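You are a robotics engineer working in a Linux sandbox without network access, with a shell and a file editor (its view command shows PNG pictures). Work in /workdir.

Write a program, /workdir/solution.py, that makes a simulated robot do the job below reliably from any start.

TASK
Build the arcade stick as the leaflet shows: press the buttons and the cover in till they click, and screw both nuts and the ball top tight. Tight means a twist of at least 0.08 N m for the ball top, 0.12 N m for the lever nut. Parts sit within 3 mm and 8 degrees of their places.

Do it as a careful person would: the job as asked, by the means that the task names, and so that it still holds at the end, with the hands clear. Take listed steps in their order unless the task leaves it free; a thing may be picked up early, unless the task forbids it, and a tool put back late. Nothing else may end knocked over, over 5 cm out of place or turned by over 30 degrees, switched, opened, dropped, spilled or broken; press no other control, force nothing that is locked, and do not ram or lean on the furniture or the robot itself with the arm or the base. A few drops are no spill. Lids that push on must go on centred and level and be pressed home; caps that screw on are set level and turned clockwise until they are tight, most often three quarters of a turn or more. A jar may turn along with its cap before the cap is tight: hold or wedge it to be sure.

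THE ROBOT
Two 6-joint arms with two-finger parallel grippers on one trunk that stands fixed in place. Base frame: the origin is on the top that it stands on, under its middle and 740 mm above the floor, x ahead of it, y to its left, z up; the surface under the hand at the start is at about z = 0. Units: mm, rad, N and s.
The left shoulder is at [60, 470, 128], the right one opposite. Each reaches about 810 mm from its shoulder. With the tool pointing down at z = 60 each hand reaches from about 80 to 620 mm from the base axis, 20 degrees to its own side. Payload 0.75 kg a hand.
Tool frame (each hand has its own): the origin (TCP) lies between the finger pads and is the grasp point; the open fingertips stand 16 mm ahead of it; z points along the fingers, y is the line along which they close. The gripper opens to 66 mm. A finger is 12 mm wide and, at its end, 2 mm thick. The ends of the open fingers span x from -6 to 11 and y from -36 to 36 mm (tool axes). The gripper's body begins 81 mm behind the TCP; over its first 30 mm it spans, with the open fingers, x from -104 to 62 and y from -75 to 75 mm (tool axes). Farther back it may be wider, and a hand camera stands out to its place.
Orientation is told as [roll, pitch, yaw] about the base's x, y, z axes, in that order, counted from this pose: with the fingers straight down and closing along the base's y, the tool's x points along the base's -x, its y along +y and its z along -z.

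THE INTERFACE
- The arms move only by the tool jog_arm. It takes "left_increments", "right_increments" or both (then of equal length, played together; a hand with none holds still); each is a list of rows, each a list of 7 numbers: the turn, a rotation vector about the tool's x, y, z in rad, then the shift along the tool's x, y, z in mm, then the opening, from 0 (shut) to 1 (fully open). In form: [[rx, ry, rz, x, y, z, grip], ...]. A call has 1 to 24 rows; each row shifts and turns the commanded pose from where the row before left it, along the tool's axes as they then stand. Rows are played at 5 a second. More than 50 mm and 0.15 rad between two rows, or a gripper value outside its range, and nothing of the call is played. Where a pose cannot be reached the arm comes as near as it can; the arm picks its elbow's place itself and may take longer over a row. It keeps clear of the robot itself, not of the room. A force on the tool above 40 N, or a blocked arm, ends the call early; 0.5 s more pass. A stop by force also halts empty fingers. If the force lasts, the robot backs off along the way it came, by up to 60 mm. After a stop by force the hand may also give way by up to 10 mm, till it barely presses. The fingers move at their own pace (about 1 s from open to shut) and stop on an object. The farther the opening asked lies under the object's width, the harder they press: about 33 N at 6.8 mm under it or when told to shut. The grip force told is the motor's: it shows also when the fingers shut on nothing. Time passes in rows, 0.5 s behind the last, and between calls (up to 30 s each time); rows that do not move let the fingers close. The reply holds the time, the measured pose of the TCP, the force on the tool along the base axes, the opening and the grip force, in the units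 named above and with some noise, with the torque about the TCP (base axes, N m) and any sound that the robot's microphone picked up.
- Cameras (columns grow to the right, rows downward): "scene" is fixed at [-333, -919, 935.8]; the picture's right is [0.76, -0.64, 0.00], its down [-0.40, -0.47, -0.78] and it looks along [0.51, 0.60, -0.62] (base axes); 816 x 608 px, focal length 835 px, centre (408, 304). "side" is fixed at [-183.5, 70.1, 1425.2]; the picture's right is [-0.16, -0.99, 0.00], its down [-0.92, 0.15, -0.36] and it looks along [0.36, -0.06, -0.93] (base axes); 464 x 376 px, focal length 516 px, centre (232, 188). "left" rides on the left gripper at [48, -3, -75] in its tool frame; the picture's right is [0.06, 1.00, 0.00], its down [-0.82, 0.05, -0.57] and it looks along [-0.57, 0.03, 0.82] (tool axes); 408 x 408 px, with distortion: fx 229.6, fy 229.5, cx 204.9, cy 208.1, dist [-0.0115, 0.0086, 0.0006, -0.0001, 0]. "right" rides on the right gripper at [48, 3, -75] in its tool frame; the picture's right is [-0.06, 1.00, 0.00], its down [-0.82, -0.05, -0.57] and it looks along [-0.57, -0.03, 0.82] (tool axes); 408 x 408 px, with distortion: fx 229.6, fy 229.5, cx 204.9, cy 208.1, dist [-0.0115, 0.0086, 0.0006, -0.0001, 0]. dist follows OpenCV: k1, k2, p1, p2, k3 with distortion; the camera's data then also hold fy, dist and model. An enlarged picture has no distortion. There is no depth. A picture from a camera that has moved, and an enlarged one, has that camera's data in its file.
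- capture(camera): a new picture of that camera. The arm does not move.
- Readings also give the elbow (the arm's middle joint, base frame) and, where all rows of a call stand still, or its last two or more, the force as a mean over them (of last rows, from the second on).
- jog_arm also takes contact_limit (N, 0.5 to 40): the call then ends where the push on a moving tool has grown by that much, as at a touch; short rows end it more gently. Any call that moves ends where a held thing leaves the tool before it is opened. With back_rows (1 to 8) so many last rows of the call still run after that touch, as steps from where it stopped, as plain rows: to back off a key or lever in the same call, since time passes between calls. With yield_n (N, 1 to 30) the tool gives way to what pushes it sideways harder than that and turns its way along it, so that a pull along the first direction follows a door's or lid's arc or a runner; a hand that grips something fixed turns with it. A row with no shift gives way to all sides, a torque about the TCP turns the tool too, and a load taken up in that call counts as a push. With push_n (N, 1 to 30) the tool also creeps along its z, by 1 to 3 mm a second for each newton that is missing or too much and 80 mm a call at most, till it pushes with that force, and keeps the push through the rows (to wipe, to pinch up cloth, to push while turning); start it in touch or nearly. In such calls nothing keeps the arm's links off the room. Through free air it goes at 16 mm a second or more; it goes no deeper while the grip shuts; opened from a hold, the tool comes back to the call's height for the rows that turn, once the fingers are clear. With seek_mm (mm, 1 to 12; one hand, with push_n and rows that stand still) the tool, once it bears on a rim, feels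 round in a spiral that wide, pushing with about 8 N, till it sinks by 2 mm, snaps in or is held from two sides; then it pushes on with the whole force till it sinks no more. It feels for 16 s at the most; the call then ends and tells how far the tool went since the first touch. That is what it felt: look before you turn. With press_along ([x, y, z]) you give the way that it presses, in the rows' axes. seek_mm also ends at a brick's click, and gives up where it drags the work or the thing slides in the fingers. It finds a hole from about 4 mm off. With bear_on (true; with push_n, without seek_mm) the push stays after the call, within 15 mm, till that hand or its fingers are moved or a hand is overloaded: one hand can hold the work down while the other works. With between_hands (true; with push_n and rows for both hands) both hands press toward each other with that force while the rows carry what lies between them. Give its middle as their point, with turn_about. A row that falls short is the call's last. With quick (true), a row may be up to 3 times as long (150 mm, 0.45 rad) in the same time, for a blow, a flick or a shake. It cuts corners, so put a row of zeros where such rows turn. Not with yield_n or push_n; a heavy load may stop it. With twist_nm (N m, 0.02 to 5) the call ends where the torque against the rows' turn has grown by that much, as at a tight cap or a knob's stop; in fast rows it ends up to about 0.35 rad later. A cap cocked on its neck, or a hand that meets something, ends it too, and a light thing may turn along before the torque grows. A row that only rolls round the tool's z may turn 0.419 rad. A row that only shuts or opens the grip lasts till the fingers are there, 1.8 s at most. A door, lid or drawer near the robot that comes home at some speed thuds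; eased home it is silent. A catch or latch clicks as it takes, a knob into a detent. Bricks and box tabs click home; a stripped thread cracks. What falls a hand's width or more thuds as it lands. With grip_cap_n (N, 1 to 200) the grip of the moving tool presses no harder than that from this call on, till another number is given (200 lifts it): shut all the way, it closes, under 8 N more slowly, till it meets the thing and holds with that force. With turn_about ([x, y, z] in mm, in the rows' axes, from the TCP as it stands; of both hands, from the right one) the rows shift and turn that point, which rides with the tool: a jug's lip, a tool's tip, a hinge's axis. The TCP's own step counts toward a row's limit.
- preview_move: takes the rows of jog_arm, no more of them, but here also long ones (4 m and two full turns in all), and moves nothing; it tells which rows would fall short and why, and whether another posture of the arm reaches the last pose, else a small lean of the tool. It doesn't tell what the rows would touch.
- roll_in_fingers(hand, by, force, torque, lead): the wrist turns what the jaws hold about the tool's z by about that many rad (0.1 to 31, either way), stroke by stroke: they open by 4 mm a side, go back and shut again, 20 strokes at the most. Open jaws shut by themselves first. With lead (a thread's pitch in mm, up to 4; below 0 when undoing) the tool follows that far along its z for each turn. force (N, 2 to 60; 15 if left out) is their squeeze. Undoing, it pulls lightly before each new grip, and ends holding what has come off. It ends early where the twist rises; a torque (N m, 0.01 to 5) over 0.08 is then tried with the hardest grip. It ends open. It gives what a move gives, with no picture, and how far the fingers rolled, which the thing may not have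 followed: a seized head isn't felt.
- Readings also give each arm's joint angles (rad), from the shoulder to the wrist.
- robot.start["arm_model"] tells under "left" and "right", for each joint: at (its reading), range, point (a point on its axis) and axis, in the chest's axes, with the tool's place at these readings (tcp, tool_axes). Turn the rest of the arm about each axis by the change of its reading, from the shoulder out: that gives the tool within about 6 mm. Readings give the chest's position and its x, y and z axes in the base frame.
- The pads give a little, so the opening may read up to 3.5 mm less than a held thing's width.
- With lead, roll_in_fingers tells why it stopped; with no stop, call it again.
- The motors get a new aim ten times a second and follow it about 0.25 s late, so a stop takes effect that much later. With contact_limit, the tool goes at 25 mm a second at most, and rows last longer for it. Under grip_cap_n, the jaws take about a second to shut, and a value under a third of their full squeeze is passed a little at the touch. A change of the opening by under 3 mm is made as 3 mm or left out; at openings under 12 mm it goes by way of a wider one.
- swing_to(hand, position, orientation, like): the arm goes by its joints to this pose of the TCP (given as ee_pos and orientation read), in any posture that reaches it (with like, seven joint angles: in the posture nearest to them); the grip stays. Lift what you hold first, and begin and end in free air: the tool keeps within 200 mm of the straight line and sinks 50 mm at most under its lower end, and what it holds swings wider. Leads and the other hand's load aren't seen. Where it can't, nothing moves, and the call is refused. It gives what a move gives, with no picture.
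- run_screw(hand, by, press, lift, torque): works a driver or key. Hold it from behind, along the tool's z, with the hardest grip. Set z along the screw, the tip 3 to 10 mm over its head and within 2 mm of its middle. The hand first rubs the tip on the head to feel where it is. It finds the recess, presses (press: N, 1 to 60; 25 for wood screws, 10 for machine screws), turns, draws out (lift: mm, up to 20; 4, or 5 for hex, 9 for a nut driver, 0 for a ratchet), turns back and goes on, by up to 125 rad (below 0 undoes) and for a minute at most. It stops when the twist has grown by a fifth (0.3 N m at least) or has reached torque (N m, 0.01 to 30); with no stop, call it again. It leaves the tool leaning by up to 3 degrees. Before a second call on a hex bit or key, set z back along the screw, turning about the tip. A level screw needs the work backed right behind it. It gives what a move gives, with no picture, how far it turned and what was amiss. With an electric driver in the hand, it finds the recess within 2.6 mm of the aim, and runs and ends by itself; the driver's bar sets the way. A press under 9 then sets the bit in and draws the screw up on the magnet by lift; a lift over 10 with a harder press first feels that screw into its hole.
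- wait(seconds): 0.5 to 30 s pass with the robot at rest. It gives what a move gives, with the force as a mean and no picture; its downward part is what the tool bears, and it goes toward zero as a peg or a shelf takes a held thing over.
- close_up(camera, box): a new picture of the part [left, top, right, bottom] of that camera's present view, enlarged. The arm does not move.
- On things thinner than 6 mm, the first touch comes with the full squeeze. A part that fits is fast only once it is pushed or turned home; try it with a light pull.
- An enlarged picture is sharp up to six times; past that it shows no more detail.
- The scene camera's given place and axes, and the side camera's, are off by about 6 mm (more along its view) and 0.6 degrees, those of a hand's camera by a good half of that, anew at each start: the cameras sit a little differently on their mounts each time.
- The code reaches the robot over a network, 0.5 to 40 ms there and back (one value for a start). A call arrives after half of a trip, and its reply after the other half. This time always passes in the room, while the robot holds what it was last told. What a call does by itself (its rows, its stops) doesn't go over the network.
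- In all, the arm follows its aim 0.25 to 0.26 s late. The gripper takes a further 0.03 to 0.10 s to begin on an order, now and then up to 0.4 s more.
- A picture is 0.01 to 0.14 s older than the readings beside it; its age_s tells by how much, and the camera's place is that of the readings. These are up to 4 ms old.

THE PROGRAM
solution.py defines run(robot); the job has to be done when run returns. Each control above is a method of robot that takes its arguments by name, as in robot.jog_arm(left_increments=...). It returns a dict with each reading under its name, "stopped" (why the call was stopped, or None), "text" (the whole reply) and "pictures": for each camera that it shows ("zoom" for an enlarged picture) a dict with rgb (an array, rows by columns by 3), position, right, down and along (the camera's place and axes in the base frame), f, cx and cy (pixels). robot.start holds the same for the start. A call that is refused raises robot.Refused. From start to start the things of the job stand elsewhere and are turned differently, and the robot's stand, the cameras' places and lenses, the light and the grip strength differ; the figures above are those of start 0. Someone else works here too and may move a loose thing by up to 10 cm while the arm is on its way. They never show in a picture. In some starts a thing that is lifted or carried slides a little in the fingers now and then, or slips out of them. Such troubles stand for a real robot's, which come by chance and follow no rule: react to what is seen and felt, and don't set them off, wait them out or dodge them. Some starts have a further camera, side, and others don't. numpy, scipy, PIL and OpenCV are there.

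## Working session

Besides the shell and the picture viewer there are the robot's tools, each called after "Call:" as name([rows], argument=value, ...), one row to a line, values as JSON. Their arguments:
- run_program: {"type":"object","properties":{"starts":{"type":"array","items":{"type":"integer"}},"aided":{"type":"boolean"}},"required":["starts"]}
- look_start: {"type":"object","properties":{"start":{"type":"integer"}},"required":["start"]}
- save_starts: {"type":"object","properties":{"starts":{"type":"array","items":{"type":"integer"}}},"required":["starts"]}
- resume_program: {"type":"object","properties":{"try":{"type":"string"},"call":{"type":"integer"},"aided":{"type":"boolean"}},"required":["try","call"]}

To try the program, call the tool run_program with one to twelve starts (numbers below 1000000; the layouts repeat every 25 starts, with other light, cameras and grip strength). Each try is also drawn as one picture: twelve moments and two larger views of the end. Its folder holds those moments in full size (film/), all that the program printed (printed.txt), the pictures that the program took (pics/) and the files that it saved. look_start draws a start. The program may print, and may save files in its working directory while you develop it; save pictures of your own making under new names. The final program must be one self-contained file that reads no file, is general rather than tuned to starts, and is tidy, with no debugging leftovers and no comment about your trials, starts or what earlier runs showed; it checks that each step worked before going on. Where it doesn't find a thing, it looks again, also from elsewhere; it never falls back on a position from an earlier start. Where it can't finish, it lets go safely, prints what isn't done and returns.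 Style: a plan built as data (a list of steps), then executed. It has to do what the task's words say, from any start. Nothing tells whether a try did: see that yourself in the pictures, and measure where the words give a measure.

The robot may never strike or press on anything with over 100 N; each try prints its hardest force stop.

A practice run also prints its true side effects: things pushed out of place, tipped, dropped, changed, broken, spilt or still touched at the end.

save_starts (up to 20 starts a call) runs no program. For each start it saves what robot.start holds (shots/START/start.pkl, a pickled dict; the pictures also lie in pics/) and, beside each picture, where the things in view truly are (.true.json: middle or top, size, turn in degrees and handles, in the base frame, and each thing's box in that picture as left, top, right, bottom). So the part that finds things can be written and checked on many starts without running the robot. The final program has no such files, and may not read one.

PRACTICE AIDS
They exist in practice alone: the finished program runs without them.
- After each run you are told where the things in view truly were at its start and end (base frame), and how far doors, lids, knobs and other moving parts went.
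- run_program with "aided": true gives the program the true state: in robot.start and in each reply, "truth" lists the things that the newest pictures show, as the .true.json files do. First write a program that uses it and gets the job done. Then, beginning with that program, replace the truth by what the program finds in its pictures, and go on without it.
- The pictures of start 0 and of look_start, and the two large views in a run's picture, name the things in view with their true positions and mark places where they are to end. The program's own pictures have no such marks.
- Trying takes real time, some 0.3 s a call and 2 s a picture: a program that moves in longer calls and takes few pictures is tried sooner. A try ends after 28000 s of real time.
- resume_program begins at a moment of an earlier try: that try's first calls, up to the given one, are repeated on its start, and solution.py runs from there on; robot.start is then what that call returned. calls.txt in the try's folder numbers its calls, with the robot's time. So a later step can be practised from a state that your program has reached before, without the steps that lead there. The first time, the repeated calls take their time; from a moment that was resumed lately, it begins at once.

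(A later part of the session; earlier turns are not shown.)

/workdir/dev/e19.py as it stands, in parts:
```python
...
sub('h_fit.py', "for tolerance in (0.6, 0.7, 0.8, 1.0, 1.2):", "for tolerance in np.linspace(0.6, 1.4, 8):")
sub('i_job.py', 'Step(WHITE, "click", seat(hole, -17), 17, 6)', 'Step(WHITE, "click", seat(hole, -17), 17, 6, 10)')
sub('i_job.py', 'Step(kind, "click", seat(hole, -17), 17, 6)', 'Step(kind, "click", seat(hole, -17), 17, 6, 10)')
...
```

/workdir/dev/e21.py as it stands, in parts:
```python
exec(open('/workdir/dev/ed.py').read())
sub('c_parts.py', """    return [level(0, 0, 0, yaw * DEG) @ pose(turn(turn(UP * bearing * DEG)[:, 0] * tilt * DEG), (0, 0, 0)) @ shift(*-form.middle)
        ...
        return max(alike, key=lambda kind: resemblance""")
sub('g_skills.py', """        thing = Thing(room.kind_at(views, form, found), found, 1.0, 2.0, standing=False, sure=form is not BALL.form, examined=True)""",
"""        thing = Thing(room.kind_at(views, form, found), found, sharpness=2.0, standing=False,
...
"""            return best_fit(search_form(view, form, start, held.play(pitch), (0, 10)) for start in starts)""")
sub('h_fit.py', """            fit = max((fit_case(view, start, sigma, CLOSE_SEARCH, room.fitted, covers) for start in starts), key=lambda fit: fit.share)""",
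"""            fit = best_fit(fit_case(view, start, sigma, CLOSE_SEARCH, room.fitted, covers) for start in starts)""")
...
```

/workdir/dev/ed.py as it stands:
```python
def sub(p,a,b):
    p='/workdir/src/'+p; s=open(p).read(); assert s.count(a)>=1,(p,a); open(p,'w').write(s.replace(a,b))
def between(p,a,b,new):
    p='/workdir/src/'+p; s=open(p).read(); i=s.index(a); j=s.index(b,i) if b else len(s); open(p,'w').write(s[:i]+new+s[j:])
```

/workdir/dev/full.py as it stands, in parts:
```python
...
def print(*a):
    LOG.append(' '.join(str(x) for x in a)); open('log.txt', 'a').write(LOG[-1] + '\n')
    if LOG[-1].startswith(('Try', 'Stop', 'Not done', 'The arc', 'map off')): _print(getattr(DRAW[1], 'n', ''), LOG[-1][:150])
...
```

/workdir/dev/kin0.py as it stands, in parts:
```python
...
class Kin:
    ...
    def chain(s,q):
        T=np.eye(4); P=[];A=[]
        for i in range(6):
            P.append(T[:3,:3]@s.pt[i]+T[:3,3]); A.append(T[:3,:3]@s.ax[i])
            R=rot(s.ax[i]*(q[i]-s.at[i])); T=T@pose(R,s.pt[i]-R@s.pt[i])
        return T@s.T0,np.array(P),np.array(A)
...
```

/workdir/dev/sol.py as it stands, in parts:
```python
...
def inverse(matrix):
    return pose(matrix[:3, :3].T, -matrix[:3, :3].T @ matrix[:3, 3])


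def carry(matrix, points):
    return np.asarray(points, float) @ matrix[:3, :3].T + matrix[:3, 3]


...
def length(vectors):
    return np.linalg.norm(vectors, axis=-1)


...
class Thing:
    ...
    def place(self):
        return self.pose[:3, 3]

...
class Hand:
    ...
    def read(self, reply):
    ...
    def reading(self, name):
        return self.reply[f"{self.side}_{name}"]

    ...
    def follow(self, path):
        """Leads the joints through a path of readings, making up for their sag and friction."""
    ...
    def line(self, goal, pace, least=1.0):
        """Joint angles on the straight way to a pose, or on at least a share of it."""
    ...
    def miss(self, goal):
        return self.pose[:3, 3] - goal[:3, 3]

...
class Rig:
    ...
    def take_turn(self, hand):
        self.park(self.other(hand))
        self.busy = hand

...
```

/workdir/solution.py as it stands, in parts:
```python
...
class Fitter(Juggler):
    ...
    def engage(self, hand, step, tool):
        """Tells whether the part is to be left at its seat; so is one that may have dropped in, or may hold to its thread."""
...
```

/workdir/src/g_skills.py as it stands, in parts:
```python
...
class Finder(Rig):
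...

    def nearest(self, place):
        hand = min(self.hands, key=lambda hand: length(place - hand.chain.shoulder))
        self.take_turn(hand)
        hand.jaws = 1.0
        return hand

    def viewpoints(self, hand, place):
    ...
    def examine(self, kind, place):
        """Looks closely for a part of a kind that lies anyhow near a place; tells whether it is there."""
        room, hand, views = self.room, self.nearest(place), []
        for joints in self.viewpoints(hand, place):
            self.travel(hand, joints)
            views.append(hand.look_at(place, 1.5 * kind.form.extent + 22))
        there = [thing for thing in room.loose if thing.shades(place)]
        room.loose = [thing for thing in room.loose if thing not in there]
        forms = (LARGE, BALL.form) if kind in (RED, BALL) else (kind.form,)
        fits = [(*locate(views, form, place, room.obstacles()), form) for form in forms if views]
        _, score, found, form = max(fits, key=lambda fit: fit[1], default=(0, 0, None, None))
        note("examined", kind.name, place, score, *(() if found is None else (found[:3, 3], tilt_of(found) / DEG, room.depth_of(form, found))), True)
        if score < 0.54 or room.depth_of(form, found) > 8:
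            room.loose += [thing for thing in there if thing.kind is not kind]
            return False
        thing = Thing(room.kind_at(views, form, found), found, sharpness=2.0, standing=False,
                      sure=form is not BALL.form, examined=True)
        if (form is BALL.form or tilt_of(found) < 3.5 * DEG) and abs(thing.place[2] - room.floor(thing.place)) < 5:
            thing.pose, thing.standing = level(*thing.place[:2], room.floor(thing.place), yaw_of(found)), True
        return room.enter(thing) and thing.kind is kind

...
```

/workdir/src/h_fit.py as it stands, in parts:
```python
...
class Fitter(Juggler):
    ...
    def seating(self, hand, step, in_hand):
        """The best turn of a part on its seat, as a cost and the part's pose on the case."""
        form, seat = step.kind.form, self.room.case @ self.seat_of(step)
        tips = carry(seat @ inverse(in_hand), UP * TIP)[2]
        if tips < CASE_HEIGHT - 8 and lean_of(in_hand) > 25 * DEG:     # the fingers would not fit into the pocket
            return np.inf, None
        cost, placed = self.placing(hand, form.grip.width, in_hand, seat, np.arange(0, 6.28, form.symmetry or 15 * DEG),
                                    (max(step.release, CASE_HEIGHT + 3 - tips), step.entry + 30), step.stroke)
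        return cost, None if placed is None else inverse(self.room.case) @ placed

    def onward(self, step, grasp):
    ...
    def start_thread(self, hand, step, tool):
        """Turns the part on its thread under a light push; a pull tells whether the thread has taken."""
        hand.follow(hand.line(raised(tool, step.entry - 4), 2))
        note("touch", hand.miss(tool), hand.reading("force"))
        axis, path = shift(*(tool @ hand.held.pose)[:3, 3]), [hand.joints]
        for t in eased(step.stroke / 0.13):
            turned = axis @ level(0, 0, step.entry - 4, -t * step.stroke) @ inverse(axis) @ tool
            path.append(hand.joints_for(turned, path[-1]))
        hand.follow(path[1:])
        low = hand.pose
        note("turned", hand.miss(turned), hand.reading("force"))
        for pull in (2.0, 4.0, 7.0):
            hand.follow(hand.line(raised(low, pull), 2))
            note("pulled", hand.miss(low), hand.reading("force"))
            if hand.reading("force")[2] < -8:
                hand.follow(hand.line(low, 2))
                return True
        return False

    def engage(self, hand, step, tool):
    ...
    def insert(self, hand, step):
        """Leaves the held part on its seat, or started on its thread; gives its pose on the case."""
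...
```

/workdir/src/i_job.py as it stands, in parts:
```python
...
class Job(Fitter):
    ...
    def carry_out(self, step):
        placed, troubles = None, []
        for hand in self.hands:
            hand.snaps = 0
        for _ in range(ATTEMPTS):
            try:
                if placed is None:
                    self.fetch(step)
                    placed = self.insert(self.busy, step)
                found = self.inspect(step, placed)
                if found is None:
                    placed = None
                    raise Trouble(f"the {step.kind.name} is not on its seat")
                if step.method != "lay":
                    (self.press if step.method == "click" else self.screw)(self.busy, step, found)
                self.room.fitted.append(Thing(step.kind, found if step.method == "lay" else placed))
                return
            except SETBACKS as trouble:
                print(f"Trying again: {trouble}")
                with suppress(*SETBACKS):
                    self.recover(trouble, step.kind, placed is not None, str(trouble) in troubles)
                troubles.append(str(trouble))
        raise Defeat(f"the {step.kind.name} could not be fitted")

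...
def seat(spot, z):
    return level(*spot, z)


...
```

View /workdir/runs/046_start221/film.png

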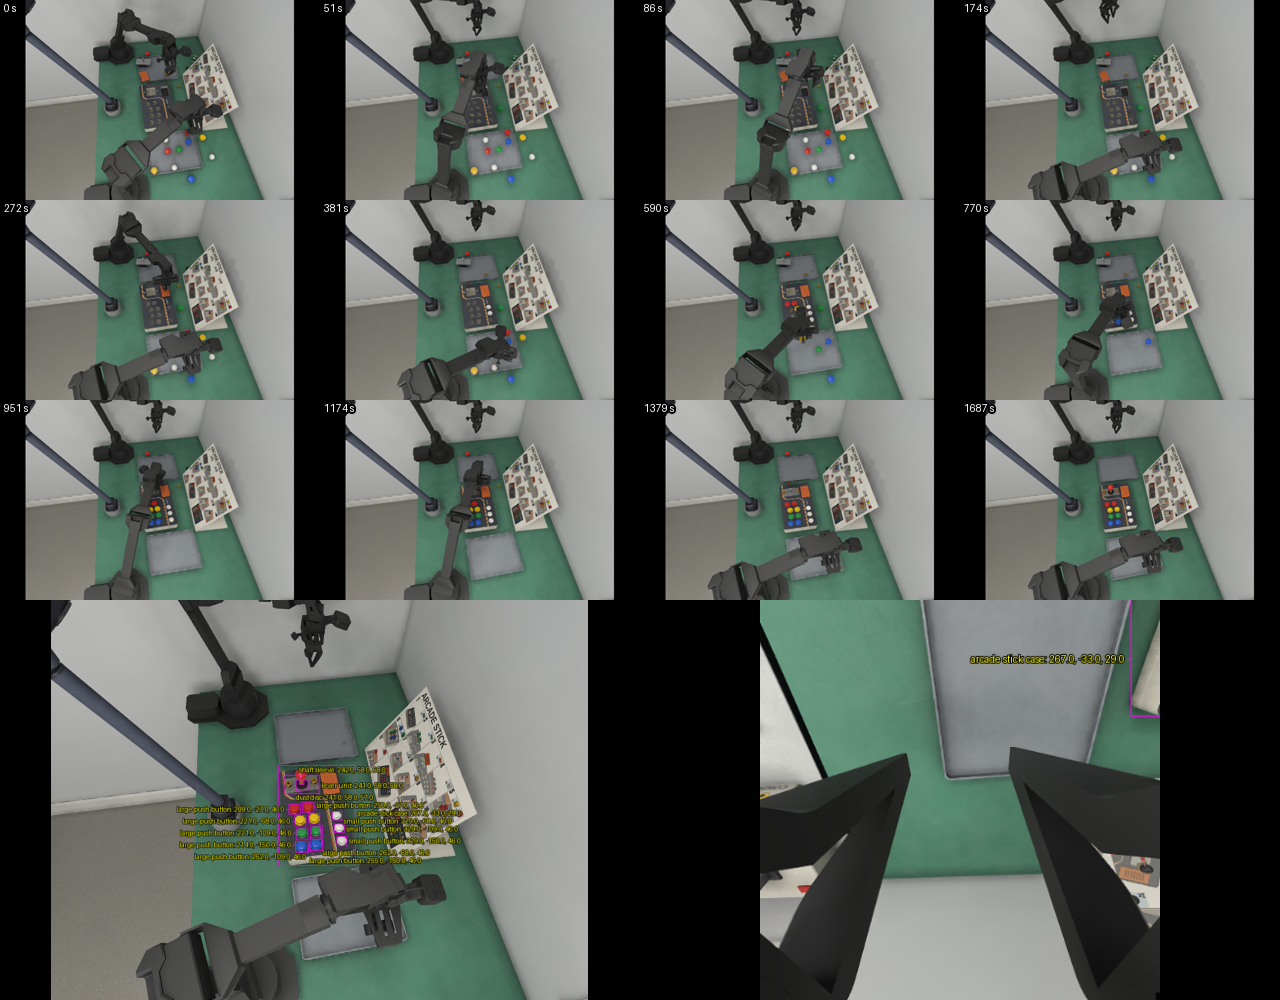

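```bash
cd /workdir; grep -ho "heard[^']*" runs/046_*/trace.txt | sort | uniq -c; python3 - <<'E'
import glob,re
for f in sorted(glob.glob('runs/0[2-4]*/log.txt')):
    cur=[]; step=''
    for l in open(f):
        if l.startswith('== step'): step=l.split(None,3)[3].strip()
        w=l.split()
        if len(w)>1 and w[1]=='pulled':
            n=[float(x) for x in re.findall(r'-?\d+\.?\d*(?:e-?\d+)?',l.split('pulled')[1])]; cur.append((n[2],n[5]))
        elif cur:
            if len(cur)>1 or cur[0][0]>1.2: print(f[5:17],step[:4],cur)
            cur=[]
E
grep -c pulled runs/0[2-4]*/log.txt | awk -F: '{s+=$2} END {print s}'; awk '$1>=770 && $1<=800' runs/046_start221/log.txt | cut -c1-170; echo; awk '$1>=700 && $1<=760' runs/046_start204/log.txt | cut -c1-170; echo; awk '$1>=795 && $1<=820' runs/046_start200/log.txt | cut -c1-170
```

```text
    144 heard: snap
035_start65/ nut [(3.88, -13.9)]
036_start61/ nut [(2.05, -3.2), (2.35, -1.2), (6.31, -3.0)]
036_start61/ nut [(2.42, -3.3), (3.92, -2.9), (7.24, -2.9)]
036_start61/ nut [(2.02, -4.6), (4.04, -3.5), (8.18, -3.6)]
036_start61/ nut [(2.92, -4.3), (3.31, -1.2), (6.73, -4.2)]
036_start61/ nut [(2.82, -4.3), (3.9, -1.5), (8.67, -2.0)]
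036_start61/ nut [(3.23, -3.1), (5.58, -3.0), (8.07, -3.4)]
036_start61/ nut [(4.42, -2.6), (5.24, -1.1), (8.88, -2.6)]
036_start61/ nut [(3.02, -3.2), (3.01, -1.4), (7.24, -2.4)]
036_start61/ nut [(2.11, -3.2), (3.71, -3.4), (6.63, -2.0)]
036_start61/ nut [(2.31, -3.9), (3.42, -3.7), (7.33, -3.3)]
036_start61/ nut [(1.99, -4.1), (2.98, -4.2), (7.23, -2.3)]
036_start61/ nut [(2.99, -3.2), (3.69, -2.8), (7.12, -2.9)]
036_start61/ nut [(3.68, -3.7), (4.18, 0.1), (5.9, -2.7)]
036_start61/ nut [(3.08, -3.7), (3.88, -2.4), (7.63, -3.1)]
036_start61/ nut [(3.79, -2.8), (4.52, -1.3), (5.02, -3.6)]
036_start61/ nut [(2.6, -2.7), (4.51, -1.9), (8.51, -2.4)]
036_start61/ nut [(3.49, -3.8), (3.56, -2.2), (5.84, -4.0)]
036_start61/ nut [(3.91, -3.4), (3.81, -0.3), (4.41, -4.9)]
036_start61/ nut [(4.12, -2.8), (4.0, 0.4), (8.22, -2.7)]
036_start61/ nut [(3.1, -2.8), (3.28, -1.7), (4.46, -1.4)]
036_start61/ nut [(3.5, -3.3), (3.7, -1.6), (6.59, -2.8)]
036_start61/ nut [(3.11, -3.2), (3.0, -0.6), (6.72, -3.2)]
036_start61/ nut [(3.11, -2.9), (3.21, -1.9), (7.4, -3.5)]
036_start61/ nut [(4.73, -1.9), (4.65, -0.7), (5.07, -2.7)]
036_start61/ nut [(5.04, -3.1), (4.23, 0.3), (5.59, -1.2)]
036_start61/ nut [(5.23, -2.3), (3.92, -0.5), (3.99, -3.3)]
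036_start61/ nut [(3.41, -4.8), (4.09, -1.5), (4.47, -2.0)]
036_start61/ nut [(5.23, -4.2), (4.19, 0.1), (10.28, -3.8)]
036_start61/ nut [(4.63, -2.5), (3.69, 0.5), (4.42, -1.9)]
036_start61/ nut [(5.52, -2.8), (4.4, -0.1), (10.39, -3.7)]
036_start61/ nut [(4.41, -3.3), (4.47, -0.7), (5.44, -1.2)]
036_start61/ nut [(4.81, -3.5), (4.08, -1.3), (5.28, -2.3)]
036_start61/ nut [(6.55, -2.8), (4.49, 1.6), (11.65, -1.3)]
036_start61/ nut [(6.12, -3.6), (4.3, 0.2), (10.13, -2.7)]
036_start61/ nut [(2.77, -2.9), (3.38, -4.0), (5.31, -2.6)]
036_start61/ nut [(4.81, -4.4), (5.29, -0.7), (5.46, -1.1)]
036_start61/ nut [(4.01, -3.2), (4.46, -1.7), (7.31, -1.5)]
036_start61/ nut [(5.62, -3.8), (4.01, 0.8), (9.42, -3.3)]
036_start61/ nut [(3.37, -3.5), (3.78, -1.2), (5.64, -2.3)]
036_start61/ nut [(2.89, -3.6), (3.51, -1.2), (7.69, -3.1)]
036_start61/ nut [(3.57, -2.9), (3.65, -1.2), (8.34, -2.2)]
036_start61/ nut [(2.77, -2.0), (3.57, -2.0), (4.57, -1.3)]
036_start61/ nut [(3.27, -3.4), (2.46, 1.3), (6.06, -3.5)]
036_start61/ nut [(5.1, -2.1), (5.41, -0.7), (5.18, -0.4)]
036_start61/ nut [(3.28, -3.8), (3.29, 1.1), (7.08, -2.5)]
036_start61/ nut [(4.19, -3.7), (3.46, 0.6), (6.92, -2.6)]
036_start61/ nut [(2.65, -3.2), (2.14, -0.4), (6.4, -1.8)]
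036_start61/ nut [(2.79, -1.9), (3.29, -1.8), (5.05, -3.3)]
036_start61/ nut [(1.6, -3.2), (3.49, -4.3), (4.87, -1.8)]
036_start61/ nut [(2.1, -3.0), (3.2, -4.8), (5.58, -2.7)]
036_start61/ nut [(2.89, -3.3), (3.19, -3.7), (5.76, -2.1)]
036_start61/ nut [(3.2, -3.6), (3.4, -1.9), (6.29, -2.9)]
036_start61/ nut [(3.5, -2.9), (3.91, -0.6), (5.64, -2.5)]
036_start61/ nut [(3.69, -2.5), (3.88, -0.9), (5.47, -2.4)]
036_start61/ nut [(3.38, -2.6), (1.93, -0.7), (7.34, -3.3)]
036_start61/ nut [(4.29, -3.3), (4.18, 1.3), (4.84, -0.9)]
041_start114 ball [(1.5, -16.3)]
041_start116 ball [(1.72, -16.5)]
041_start117 nut [(1.41, -14.1)]
042_start123 ball [(2.72, -1.6), (3.7, -1.7), (7.75, -2.5)]
042_start123 ball [(4.01, -3.1), (4.47, -2.5), (8.32, -1.4)]
042_start123 ball [(4.04, -2.5), (5.41, -1.4), (8.41, -1.5)]
042_start123 ball [(4.1, -2.6), (6.91, -1.2), (7.56, 0.1)]
042_start123 ball [(3.9, -3.0), (4.19, -0.6), (10.16, -3.2)]
042_start123 ball [(4.51, -3.5), (5.79, -1.1), (8.85, -2.4)]
042_start124 nut [(2.34, -3.1), (5.03, -1.8), (7.14, -2.8)]
042_start124 nut [(2.85, -2.0), (5.26, -2.2), (7.65, -3.0)]
042_start124 nut [(2.17, -3.4), (3.57, -3.2), (7.27, -3.0)]
042_start124 nut [(2.51, -2.7), (3.51, -2.6), (6.8, -3.7)]
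042_start124 nut [(1.94, -4.0), (3.01, -1.0), (7.08, -2.1)]
042_start124 nut [(2.97, -1.4), (1.43, 0.2), (6.63, -3.2)]
042_start124 nut [(2.8, -2.1), (1.2, -1.6), (8.96, -1.6)]
042_start124 nut [(1.58, -2.3), (3.6, -3.4), (7.11, -2.5)]
042_start124 nut [(1.59, -2.1), (3.62, -4.0), (6.62, -3.9)]
042_start124 nut [(1.31, -2.6), (4.1, -1.5), (7.17, -3.5)]
042_start124 nut [(2.51, -3.4), (5.27, -2.6), (8.02, -1.9)]
042_start124 nut [(2.04, -3.4), (3.13, -2.2), (7.55, -3.4)]
042_start124 nut [(2.06, -3.8), (3.98, -1.8), (6.13, -3.0)]
042_start124 nut [(2.08, -3.2), (3.36, -2.3), (6.99, -3.7)]
042_start124 nut [(1.45, -2.9), (4.72, -3.1), (7.08, -3.1)]
042_start124 nut [(1.45, -3.7), (4.68, -3.8), (8.94, -2.5)]
042_start124 nut [(1.13, -2.8), (3.81, -2.3), (6.74, -2.7)]
042_start124 nut [(1.92, -3.2), (5.14, -3.2), (5.6, -0.2)]
042_start124 nut [(0.3, -2.4), (1.33, -3.0), (3.72, -2.9)]
042_start124 nut [(1.04, -2.9), (2.74, -3.3), (4.46, -2.1)]
042_start124 nut [(2.49, -1.4), (6.42, -1.1), (7.47, 0.1)]
042_start124 nut [(0.37, -3.4), (2.87, -2.7), (6.27, -3.8)]
042_start124 nut [(1.87, -1.4), (2.82, -3.6), (6.27, -3.4)]
042_start124 nut [(2.07, -3.4), (3.21, -2.2), (7.29, -3.1)]
042_start124 nut [(2.56, -1.5), (3.31, -1.9), (7.98, -3.3)]
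042_start124 nut [(3.3, -2.7), (4.91, -1.8), (6.96, -2.8)]
042_start124 nut [(2.33, -2.2), (2.71, 0.3), (6.08, -2.0)]
042_start124 nut [(2.28, -2.2), (4.29, -3.1), (6.93, -2.8)]
042_start124 nut [(0.88, -2.9), (3.76, -1.3), (6.15, -4.1)]
042_start127 nut [(3.77, -2.8), (3.29, -2.0), (3.71, -1.7)]
042_start127 nut [(3.66, -1.7), (2.22, -1.3), (6.71, -2.7)]
042_start127 nut [(4.08, -2.4), (3.28, -1.0), (5.54, -3.9)]
042_start127 nut [(4.22, -1.8), (3.28, -0.5), (6.52, -2.7)]
042_start127 nut [(5.86, -2.0), (5.2, 3.1), (5.35, -0.9)]
042_start127 nut [(2.31, -3.3), (1.69, -0.6), (6.19, -3.3)]
042_start127 nut [(2.1, -2.8), (2.37, -1.3), (6.85, -4.0)]
042_start127 nut [(6.2, -2.6), (2.48, 0.1), (7.7, -2.9)]
042_start127 nut [(4.97, -2.5), (3.69, -1.2), (3.77, -2.4)]
042_start127 nut [(3.89, -2.7), (3.53, -1.8), (7.96, -3.5)]
042_start127 nut [(5.27, -3.6), (2.63, -1.9), (8.53, -2.4)]
042_start127 nut [(5.74, -2.7), (2.49, -0.6), (8.69, -2.7)]
042_start127 nut [(4.82, -3.6), (3.84, -1.5), (8.8, -2.9)]
042_start127 nut [(4.44, -3.3), (3.94, -1.6), (9.8, -2.7)]
042_start127 nut [(4.15, -3.1), (4.82, -1.4), (5.49, -1.8)]
042_start127 nut [(2.85, -3.2), (4.24, -0.4), (8.83, -3.7)]
042_start127 nut [(3.15, -2.4), (4.04, -0.7), (8.62, -2.9)]
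042_start127 nut [(3.47, -3.0), (4.23, -2.9), (8.82, -3.0)]
042_start127 nut [(4.12, -2.1), (5.14, -1.5), (10.32, -2.4)]
042_start127 nut [(4.34, -3.8), (5.41, -0.7), (9.79, -3.4)]
042_start127 nut [(4.71, -2.7), (5.28, 0.1), (7.45, -2.7)]
042_start127 nut [(6.21, -3.0), (5.96, 0.1), (7.63, -1.1)]
042_start127 nut [(5.43, -3.8), (5.57, -0.9), (6.2, -1.1)]
042_start127 nut [(6.34, -3.1), (5.07, -0.3), (6.18, -2.5)]
042_start127 nut [(6.61, -3.5), (5.74, -0.7), (12.86, -2.8)]
042_start127 nut [(6.86, -2.0), (4.63, 1.6), (11.45, -2.7)]
042_start127 nut [(3.38, -3.6), (4.27, -1.6), (9.34, -3.1)]
042_start127 nut [(3.62, -3.2), (4.0, -0.2), (8.4, -2.2)]
042_start127 nut [(2.91, -3.6), (3.31, -0.7), (7.93, -3.2)]
042_start127 nut [(3.26, -2.7), (3.01, -0.3), (8.21, -2.9)]
042_start127 nut [(3.79, -2.3), (3.54, -0.9), (7.64, -2.8)]
042_start127 nut [(4.92, -2.4), (5.17, 0.2), (6.95, -1.6)]
042_start127 nut [(4.03, -3.0), (3.16, -0.3), (8.71, -3.4)]
042_start127 nut [(5.82, -3.6), (4.88, 0.3), (6.75, -3.1)]
042_start127 nut [(5.29, -3.1), (4.1, -0.3), (10.35, -3.4)]
042_start127 nut [(5.04, -3.0), (4.22, -1.5), (10.36, -3.4)]
042_start127 nut [(4.75, -3.2), (4.48, -0.1), (7.85, -2.1)]
042_start127 nut [(4.76, -2.4), (2.4, 0.5), (10.17, -3.7)]
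042_start127 nut [(5.03, -3.3), (3.55, 1.7), (5.08, -2.7)]
042_start127 nut [(5.52, -3.1), (5.48, -1.3), (6.79, -1.5)]
042_start127 nut [(6.21, -2.7), (4.63, -0.6), (4.72, -1.2)]
042_start127 nut [(7.68, -2.9), (3.93, 0.5), (4.76, -2.4)]
042_start127 nut [(6.35, -3.4), (4.49, -0.5), (11.81, -0.6)]
042_start127 nut [(5.53, -2.4), (4.95, -0.8), (12.58, -3.9)]
042_start127 nut [(7.14, -3.0), (5.38, -0.1), (11.9, -2.8)]
042_start127 nut [(6.02, -3.2), (1.12, 5.5), (11.23, -3.5)]
042_start127 nut [(6.79, -2.8), (5.16, 0.2), (6.02, -2.3)]
042_start127 nut [(5.78, -3.9), (4.96, -0.1), (11.62, -3.3)]
042_start127 nut [(4.81, -3.4), (3.8, 1.3), (10.5, -2.5)]
042_start127 nut [(6.47, -2.9), (3.81, 2.0), (7.62, -2.0)]
042_start127 nut [(4.31, -3.1), (4.34, 0.0), (9.39, -3.9)]
042_start127 nut [(5.11, -2.3), (4.11, 0.7), (9.19, -2.2)]
042_start127 nut [(4.44, -3.9), (4.73, -0.5), (10.0, -3.9)]
042_start127 nut [(5.02, -4.4), (5.33, 0.6), (10.57, -3.1)]
042_start127 ball [(-8.76, -0.4), (6.99, -1.9), (-1.86, -0.4)]
042_start127 ball [(-5.17, -0.8), (8.49, -1.1), (-7.03, -2.5)]
042_start127 ball [(-8.84, -1.3), (9.08, 1.3), (0.14, 1.2)]
042_start127 ball [(-12.23, -1.9), (6.79, -1.6), (-2.45, 0.7)]
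042_start127 ball [(-8.45, -1.4), (9.38, -1.8), (-8.31, -0.1)]
042_start127 ball [(-10.82, -1.4), (19.73, -1.0), (-6.22, -1.9)]
042_start127 ball [(-10.73, -2.0), (18.05, -2.6), (-10.8, -1.0)]
042_start128 nut [(0.11, -6.9), (0.11, -11.2)]
042_start128 ball [(0.29, -7.2), (0.39, -8.5)]
043_start149 nut [(1.49, -14.6)]
043_start149 ball [(1.42, -17.6)]
043_start150 nut [(1.41, -13.7)]
046_start200 ball [(1.73, -16.6)]
046_start201 nut [(-0.0, -7.9), (-0.1, -1.6), (0.27, -12.6)]
046_start203 ball [(-0.08, -4.5), (3.12, -15.9)]
046_start204 ball [(1.47, -17.3)]
046_start205 nut [(-0.03, -0.7), (0.48, -13.2)]
046_start207 nut [(0.05, -2.7), (0.13, -8.9)]
046_start221 nut [(-0.09, 3.5), (0.2, -6.1), (0.1, 1.1)]
046_start221 nut [(0.0, -3.0), (2.5, -14.1)]
046_start221 nut [(0.09, -0.1), (1.29, -15.0)]
046_start221 ball [(0.0, -7.6), (0.0, -8.6)]
587
770   twist 0.02 0.0 [286.15  63.39  80.55] [3.3, 5.9, -0.1]
771   twist 0.01 0.0 [286.15  63.39  80.75] [1.6, 1.6, -1.6]
772   twist 0.05 0.0 [286.25  63.49  81.55] [-1.6, -1.8, -1.7]
773   twist 0.01 0.0 [286.35  63.99  82.85] [2.9, 6.2, 0.8]
774   twist 0.02 0.0 [286.35  64.09  82.95] [2.4, 6.6, 1.6]
775   twist 0.01 0.0 [285.95  65.4   85.75] [-2.3, -5.8, -1.9]
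776   twist 0.03 0.0 [286.45  65.19  86.15] [3.8, 6.4, 0.9]
777   twist 0.02 0.0 [286.35  64.39  84.65] [1.1, 0.6, -0.1]
778   twist 0.03 0.0 [285.95  64.89  82.15] [2.4, 7.4, 0.7]
779   twist -0.01 0.0 [285.84  64.19  83.24] [-0.8, -1.3, -1.8]
780   twist 0.02 0.0 [285.94  64.29  83.35] [2.3, 7.2, 1.3]
781   twist 0.0 0.0 [286.34  64.59  82.55] [2.6, 7.1, 1.2]
782   twist 0.03 0.0 [286.14  63.79  82.15] [0.0, 0.2, -1.7]
783   twist 0.01 0.0 [286.14  63.78  82.45] [1.5, 2.2, -0.8]
784   twist 0.02 0.0 [286.04  63.99  82.55] [3.1, 6.9, 1.3]
785   twist 0.02 0.0 [286.24  64.29  82.65] [2.7, 6.1, 0.6]
786   twist 0.0 0.0 [285.24  63.99  80.14] [2.6, 8.7, 2.7]
787   twist -0.01 0.0 [285.43  63.78  83.04] [-0.9, -3.0, -1.7]
788   left -0.82 [-1.18  4.73 18.62] [1.2, 1.6, 0.2]
793     case [-0.03  0.61  0.29 -0.02 -0.08  0.22] 369 489
794   seated [ 0.05  0.09 -0.28 -0.01  0.04  0.  ] 192 266 True
797     case [-0.05 -0.51  0.16  0.05  0.02 -0.31] 270 406

701     raw [ 1.18 -0.55 -2.12 -0.15 -0.01  0.  ] 195 267
704   width 18.6 [-0.16  0.07  2.52] [-2.0, -1.8, -1.7]
705     tipped  [ 0.1  -0.24  2.37 -0.58 -0.36  0.  ] 143 159
705     in hand [-0.05 -0.02  2.73 -0.   -0.    0.  ] 134 159 w 18.6
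705   held [ 3.28 -0.06 20.73]
710     tipped  [-0.13  0.12  0.48 -0.6  -0.05  0.  ] 135 159
710     in hand [-0.14  0.23  0.5  -0.01 -0.   -0.  ] 131 159 w 18.6
710   held [ 3.32 -0.07 20.66]
711     case [ 0.41  0.41  0.05  0.1  -0.15 -0.24] 354 460
713     case [-0.09  0.18 -0.22  0.12 -0.08 -0.05] 232 280
713   off [-1.48 -1.7   0.77]
715     case [ 0.04 -0.03  0.16  0.04 -0.12  0.01] 252 306
715   off [0.61 1.31 7.78]
717     case [-0.04 -0.21 -0.07  0.06 -0.12  0.01] 241 298
717   off [0.61 0.55 5.84]
718   touch [0.72 0.02 2.23] [1.1, 4.0, 11.6]
719   turned [0.84 0.3  0.79] [-2.3, -8.6, -1.6]
720   pulled [-0.1  -0.    0.12] [-2.3, -6.0, -9.3]
726     case [-0.08 -0.46 -0.58  0.05 -0.01  0.23] 369 424
727   seated [-0.41 -0.59  3.13 -0.01  0.02 -0.  ] 190 267 True
732     case [ 0.13  0.37 -0.24  0.02  0.06 -0.05] 338 395
735   left 4.61 [ 0.54 -0.94 -1.59] [1.0, 2.9, 0.0]
736         3.28 [-1.72 -1.97  2.74] [0.4, 1.8, 7.7] 0.01 18.8
737   left 4.09 [-0.05 -0.16  5.17] [0.0, -0.7, -0.3]
738         3.28 [1.83 0.74 8.18] [1.0, 3.2, 4.1] 0.07 0.0
743     case [ 0.3  -0.19 -0.04  0.04  0.01 -0.02] 1192 1549
744   seated [ 0.54  0.56  2.05  0.   -0.02  0.  ] 194 268 True
747     case [-0.07  0.14 -0.46  0.04  0.08 -0.03] 339 402
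751   left 3.66 [0.43 0.33 3.04] [0.2, 0.4, -0.3]
752         3.28 [-2.43 -1.29  1.19] [-3.8, -11.3, -2.0] 0.03 18.8
753   left 3.13 [-0.27 -0.87  0.91] [-1.6, -4.2, -2.3]
754         3.28 [-1.84 -1.19  1.92] [-2.1, -3.9, 7.9] 0.05 17.6
755   left 2.61 [-0.07  0.73  3.97] [1.0, 1.5, 0.3]
756         3.28 [-1.54 -1.19  3.43] [-5.6, -12.8, 0.0] -0.01 18.3
757   left 2.09 [-0.37  1.23  3.65] [-0.4, 1.2, 0.8]
758         3.28 [-2.44 -0.18  1.2 ] [-3.3, -3.1, 3.5] 0.02 18.8
759   left 1.57 [ 0.32 -0.45 -0.99] [1.4, 4.6, 1.1]
760         3.28 [-2.95 -0.08 -0.86] [-2.5, -4.3, -0.6] 0.04 17.5

797   twist 0.09 18.7 [183.19  78.01  76.61] [1.5, 6.0, 0.4]
798   twist 0.08 18.7 [182.8   77.81  76.7 ] [0.0, -2.7, -4.5]
799   twist 0.11 18.7 [182.9   77.71  76.7 ] [-1.8, -5.3, -4.2]
800   twist 0.18 18.7 [183.    77.62  76.71] [-0.9, -1.4, -1.7]
801   twist 0.19 18.7 [183.    77.62  76.72] [-1.0, -0.6, -2.3]
802   twist 0.22 18.7 [183.01  77.53  76.74] [0.7, -0.5, 0.9]
803   twist 0.18 18.7 [183.11  77.53  76.74] [-1.0, 0.1, -0.3]
804   twist 0.18 18.7 [183.01  77.33  76.84] [-2.3, -6.3, -6.2]
805   twist 0.17 18.7 [183.01  77.33  76.94] [0.1, 1.4, 0.3]
806   twist 0.14 18.7 [183.02  76.83  77.14] [-2.1, -6.7, -6.2]
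807   twist 0.14 18.7 [183.22  76.83  77.34] [-0.5, 3.0, 0.0]
808   twist 0.08 18.7 [183.51  77.03  77.13] [-0.5, -0.1, 1.1]
809   twist 0.04 18.4 [183.91  76.93  77.25] [-1.4, -5.7, -2.5]
810   twist -0.01 18.0 [184.12  76.45  78.44] [-1.7, -9.9, -7.0]
811   twist 0.07 17.6 [185.22  76.07  79.96] [-1.9, -12.4, -13.0]
817     case [-0.79 -0.01 -0.65 -0.05  0.   -0.23] 684 821
818   seated [-0.36 -0.11 -0.72 -0.02  0.02  0.  ] 202 268 True
```

```bash
cd /workdir; cat > /tmp/e3.py <<'E'
exec(open('/workdir/dev/ed.py').read())
sub('h_fit.py','''            if hand.reading("force")[2] < -8:
                hand.follow(hand.line(low, 2))
                return True
        return False
''','''            if hand.reading("force")[2] < -8 or hand.miss(low)[2] < pull - 4.5:
                hand.follow(hand.line(low, 2))
                return True
        return False
''')
sub('h_fit.py','''        return cost, None if placed is None else inverse(self.room.case) @ placed
''','''        cost += 8 * (step.method == "screw" and hand is not self.nearer(seat[:3, 3]))   # a stretched arm is unsteady
        return cost, None if placed is None else inverse(self.room.case) @ placed
''')
sub('g_skills.py','''    def nearest(self, place):
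        hand = min(self.hands, key=lambda hand: length(place - hand.chain.shoulder))
        self.take_turn(hand)
        hand.jaws = 1.0
        return hand
''','''    def nearer(self, place):
        return min(self.hands, key=lambda hand: length(place - hand.chain.shoulder))

    def call_on(self, place):
        """Makes the nearer hand ready to look at a place."""
        hand = self.nearer(place)
        self.take_turn(hand)
        hand.jaws = 1.0
        return hand
''')
s=open('/workdir/src/g_skills.py').read().replace('self.nearest(place)','self.call_on(place)'); open('/workdir/src/g_skills.py','w').write(s)
sub('i_job.py','''                    placed = self.insert(self.busy, step)
''','''                    placed = self.insert(self.busy, step)
                    if step.method == "screw":
                        self.take_turn(self.nearer(carry(self.room.case, placed[:3, 3])))
''')
E
python3 /tmp/e3.py; grep -n "nearest(" src/*.py dev/{dbg,drop,r2,full}.py; awk '$1>=165 && $1<=275' runs/046_start201/log.txt | cut -c1-150
```

```text
166     raw [-0.5  -0.02 -0.54 -0.01 -0.06  0.03] 403 526
168   width 48.6 [ 0.57  0.64 -0.85] [0.7, 0.3, 10.2]
169     tipped  [ 1.59  0.03  1.42 -0.28 -0.22  0.02] 407 483
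169     in hand [ 1.52  0.05  1.34 -0.   -0.06  0.01] 399 483 w 48.6
169   held [ 4.14 -0.04 18.46]
174     tipped  [ 0.27 -0.1   0.32 -0.08 -0.03 -0.01] 384 482
174     in hand [ 0.27 -0.09  0.32 -0.   -0.01 -0.02] 383 482 w 48.6
174   held [ 4.32  0.05 18.29]
175     case [-0.91 -0.38 -0.27 -0.02 -0.12 -0.05] 178 188
177     case [-0.35 -0.2  -0.25 -0.05 -0.2  -0.02] 113 115
177   off [-0.91  0.92  1.76]
179     case [ 0.22  0.06 -0.33 -0.04 -0.16 -0.04] 110 112
179   off [-0.54  0.68  1.29]
181     case [-0.24 -0.01 -0.31 -0.04 -0.14  0.02] 112 113
181   off [ 0.09 -0.08  1.46]
182   down 3.0 [-0.22 -1.18  6.17] [1.4, -1.1, 14.5]
186     tipped  [ 0.07 -0.    0.13 -0.1   0.    0.02] 394 483
186     in hand [ 0.07  0.    0.13 -0.    0.    0.  ] 393 483 w 48.6
186   held [ 4.35  0.05 18.23]
187     case [ 0.32  0.18 -0.15  0.05 -0.07  0.07] 166 177
189     case [-0.26 -0.4  -0.36 -0.03 -0.18 -0.16] 110 112
189   off [-0.97  0.89  1.02]
191     case [ 0.11  0.1  -0.45 -0.04 -0.15  0.05] 110 111
191   off [-0.71  0.86  0.6 ]
193     case [-0.05 -0.03 -0.16 -0.04 -0.18  0.03] 111 115
193   off [-0.5   0.7   1.53]
195     case [-0.05  0.04 -0.3  -0.03 -0.16  0.03] 114 116
195   off [ 0.14 -0.14  1.72]
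196   down 3.0 [-0.49 -1.06  6.23] [1.2, -2.5, 13.4]
200     tipped  [-0.02 -0.02  0.11 -0.03  0.48  0.03] 387 483
200     in hand [ 0.09 -0.03  0.25 -0.    0.14  0.01] 392 482 w 48.6
200   held [ 4.38  0.09 18.1 ]
201     case [ 0.11  0.39 -0.18  0.05 -0.06  0.04] 184 198
203     case [-0.09 -0.2  -0.21 -0.06 -0.19 -0.04] 110 112
203   off [0.25 1.94 1.94]
205     case [-0.2   0.06 -0.42 -0.04 -0.19  0.02] 115 117
205   off [0.91 0.45 3.19]
207     case [ 0.09 -0.26 -0.19 -0.06 -0.17 -0.1 ] 114 118
207   off [0.36 0.03 2.76]
208   down 3.0 [-0.04 -0.64  6.3 ] [-0.6, 2.0, 9.7]
212     tipped  [-0.03  0.01 -0.01 -0.07  0.34  0.01] 382 483
212     in hand [ 0.04  0.01  0.08 -0.    0.11  0.  ] 378 483 w 48.6
212   held [ 4.39  0.09 18.07]
213     case [ 0.08  0.36 -0.02  0.05 -0.09  0.12] 167 180
215     case [-0.02 -0.11 -0.59 -0.05 -0.19  0.02] 122 126
215   off [0.44 1.34 1.76]
217     case [ 0.    0.06 -0.15 -0.05 -0.16 -0.06] 111 113
217   off [0.27 0.38 2.62]
218   down 3.0 [-0.03 -0.89  6.3 ] [-0.2, 1.7, 8.5]
222     tipped  [-0.55 -0.01  0.15 -0.18  4.    0.06] 386 483
222     in hand [-0.55 -0.01  0.15 -0.18  4.    0.06] 386 483 w 48.6
222   held [ 3.83  0.1  17.94]
223     case [-0.03  0.23 -0.35  0.   -0.08  0.04] 159 170
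225     case [-0.1  -0.31 -0.25 -0.04 -0.16 -0.05] 103 115
225   off [-0.43  1.14  1.27]
227     case [ 0.07 -0.14 -0.12 -0.05 -0.16  0.03] 111 119
227   off [0.36 0.53 2.48]
228   down 3.0 [ 0.69 -1.24  6.97] [0.4, 0.1, 13.0]
232     tipped  [0.03 0.01 0.2  0.1  0.02 0.01] 389 483
232     in hand [ 0.03 -0.01  0.22  0.   -0.    0.03] 384 483 w 48.6
232   held [ 3.83  0.11 17.81]
233     case [ 0.53 -0.04  0.13  0.01 -0.11 -0.16] 154 158
235     case [-0.36  0.01 -0.54 -0.06 -0.14  0.09] 107 117
235   off [-0.43  0.33  1.62]
236   down 3.0 [-0.13 -1.97  8.27] [-4.8, 6.5, 15.5]
242     tipped  [-0.07  0.11 -0.16  0.09  0.89 -0.05] 386 479
242     in hand [-0.07  0.11 -0.16  0.09  0.89 -0.05] 386 479 w 48.6
242   held [ 3.77  0.01 17.92]
256     located [(216, np.float64(0.53), 179), (276, np.float64(0.59), 178), (187, np.float64(0.52), 173), (-11, np.float64(0.33), 109), (-321, np.flo
256     locate time 33.91
256   examined cover [520.12 338.8    8.41] 0.78 [520.9  339.    -0.35] 0.42 0.5 True
256   grasp left [520.9 339.    0. ] 1.45 62 0.0 True
260     raw [ 0.55  0.49  0.   -0.06  0.13 -0.07] 359 526
262     raw [ 0.19  0.22 -0.69 -0.05  0.02 -0.07] 387 526
264   width 48.6 [-0.03 -0.73 -0.17] [-1.7, 2.0, 5.0]
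265     tipped  [-1.18 -0.03  1.3  -0.06 -0.04  0.17] 372 484
265     in hand [-1.15 -0.03  1.28 -0.   -0.02  0.16] 373 485 w 48.6
265   held [ 3.83 -0.02 19.24]
270     tipped  [-0.13  0.07  0.21  0.03  0.12 -0.04] 385 485
270     in hand [-0.1   0.07  0.17  0.    0.04 -0.02] 388 485 w 48.6
270   held [ 3.88  0.06 19.15]
271     case [ 0.14  0.1  -0.38  0.03 -0.12  0.08] 169 206
273     case [-0.39 -0.22 -0.42 -0.07 -0.17 -0.02] 112 115
273   off [-0.73  0.26  1.88]
275     case [ 0.09  0.38 -0.27 -0.05 -0.18 -0.01] 108 112
275   off [-0.38  1.18  0.56]
```

```bash
cd /workdir; python3 dev/final.py; python3 -c "
import ast;ast.parse(open('solution.py').read())
import importlib.util as u
s=u.spec_from_file_location('s','solution.py');m=u.module_from_spec(s);import sys;sys.modules['s']=m;s.loader.exec_module(m);print(len(m.PLAN))"; rm -rf __pycache__; sed -n '/^class Job/,/^def seat/p' solution.py; cp -r src bak/src_run047
```

```text
2597 lines; longest 128 ; over 130: 0
19
class Job(Fitter):
    """Works through a plan, and gets over mishaps on the way."""

    def get_clear(self, hand):
        """Opens a hand that has nothing proper in its fingers, and lifts it off the work."""
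        with suppress(*SETBACKS):
            hand.set_opening(0 if hand.held else max(hand.width + 8, 30))
        if hand.empty():
            hand.held = None
        if self.gap(hand, [hand.joints], hand.width, hand.held) < 15 or hand.pose[2, 3] < 70:
            hand.rise(50)

    def recover(self, trouble, kind, seated, repeated):
        """Gets the hand clear, and finds again what is lost.

        After a repeated trouble a held part is to be laid down and taken anew, and a seated one is left to the other hand.
        """
        hand = self.busy
        place = hand.pose[:3, 3] * (1, 1, 0)
        if repeated and hand.held:
            hand.held.sure = False
        with suppress(*SETBACKS):
            self.get_clear(hand)
        if isinstance(trouble, CaseLost):
            self.search_for_case(hand)
        if hand.held is None and self.missing(kind) > seated:
            self.look_round(place + UP * self.room.top(place), kind)
        elif repeated and seated:
            self.take_turn(self.other(hand))

    def carry_out(self, step):
        placed, troubles = None, []
        for hand in self.hands:
            hand.snaps = 0
        for _ in range(ATTEMPTS):
            try:
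                if placed is None:
                    self.fetch(step)
                    placed = self.insert(self.busy, step)
                    if step.method == "screw":
                        self.take_turn(self.nearer(carry(self.room.case, placed[:3, 3])))
                found = self.inspect(step, placed)
                if found is None:
                    placed = None
                    raise Trouble(f"the {step.kind.name} is not on its seat")
                if step.method != "lay":
                    (self.press if step.method == "click" else self.screw)(self.busy, step, found)
                self.room.fitted.append(Thing(step.kind, found if step.method == "lay" else placed))
                return
            except SETBACKS as trouble:
                print(f"Trying again: {trouble}")
                with suppress(*SETBACKS):
                    self.recover(trouble, step.kind, placed is not None, str(trouble) in troubles)
                troubles.append(str(trouble))
        raise Defeat(f"the {step.kind.name} could not be fitted")

    def withdraw(self):
        """Sets down what is still held, and takes both hands away from the work."""
        for hand in self.busy, self.other(self.busy):
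            with suppress(*SETBACKS):
                if hand.held is not None:
                    self.put_down(hand, hand)
            with suppress(*SETBACKS):
                self.park(hand)


def seat(spot, z):
```

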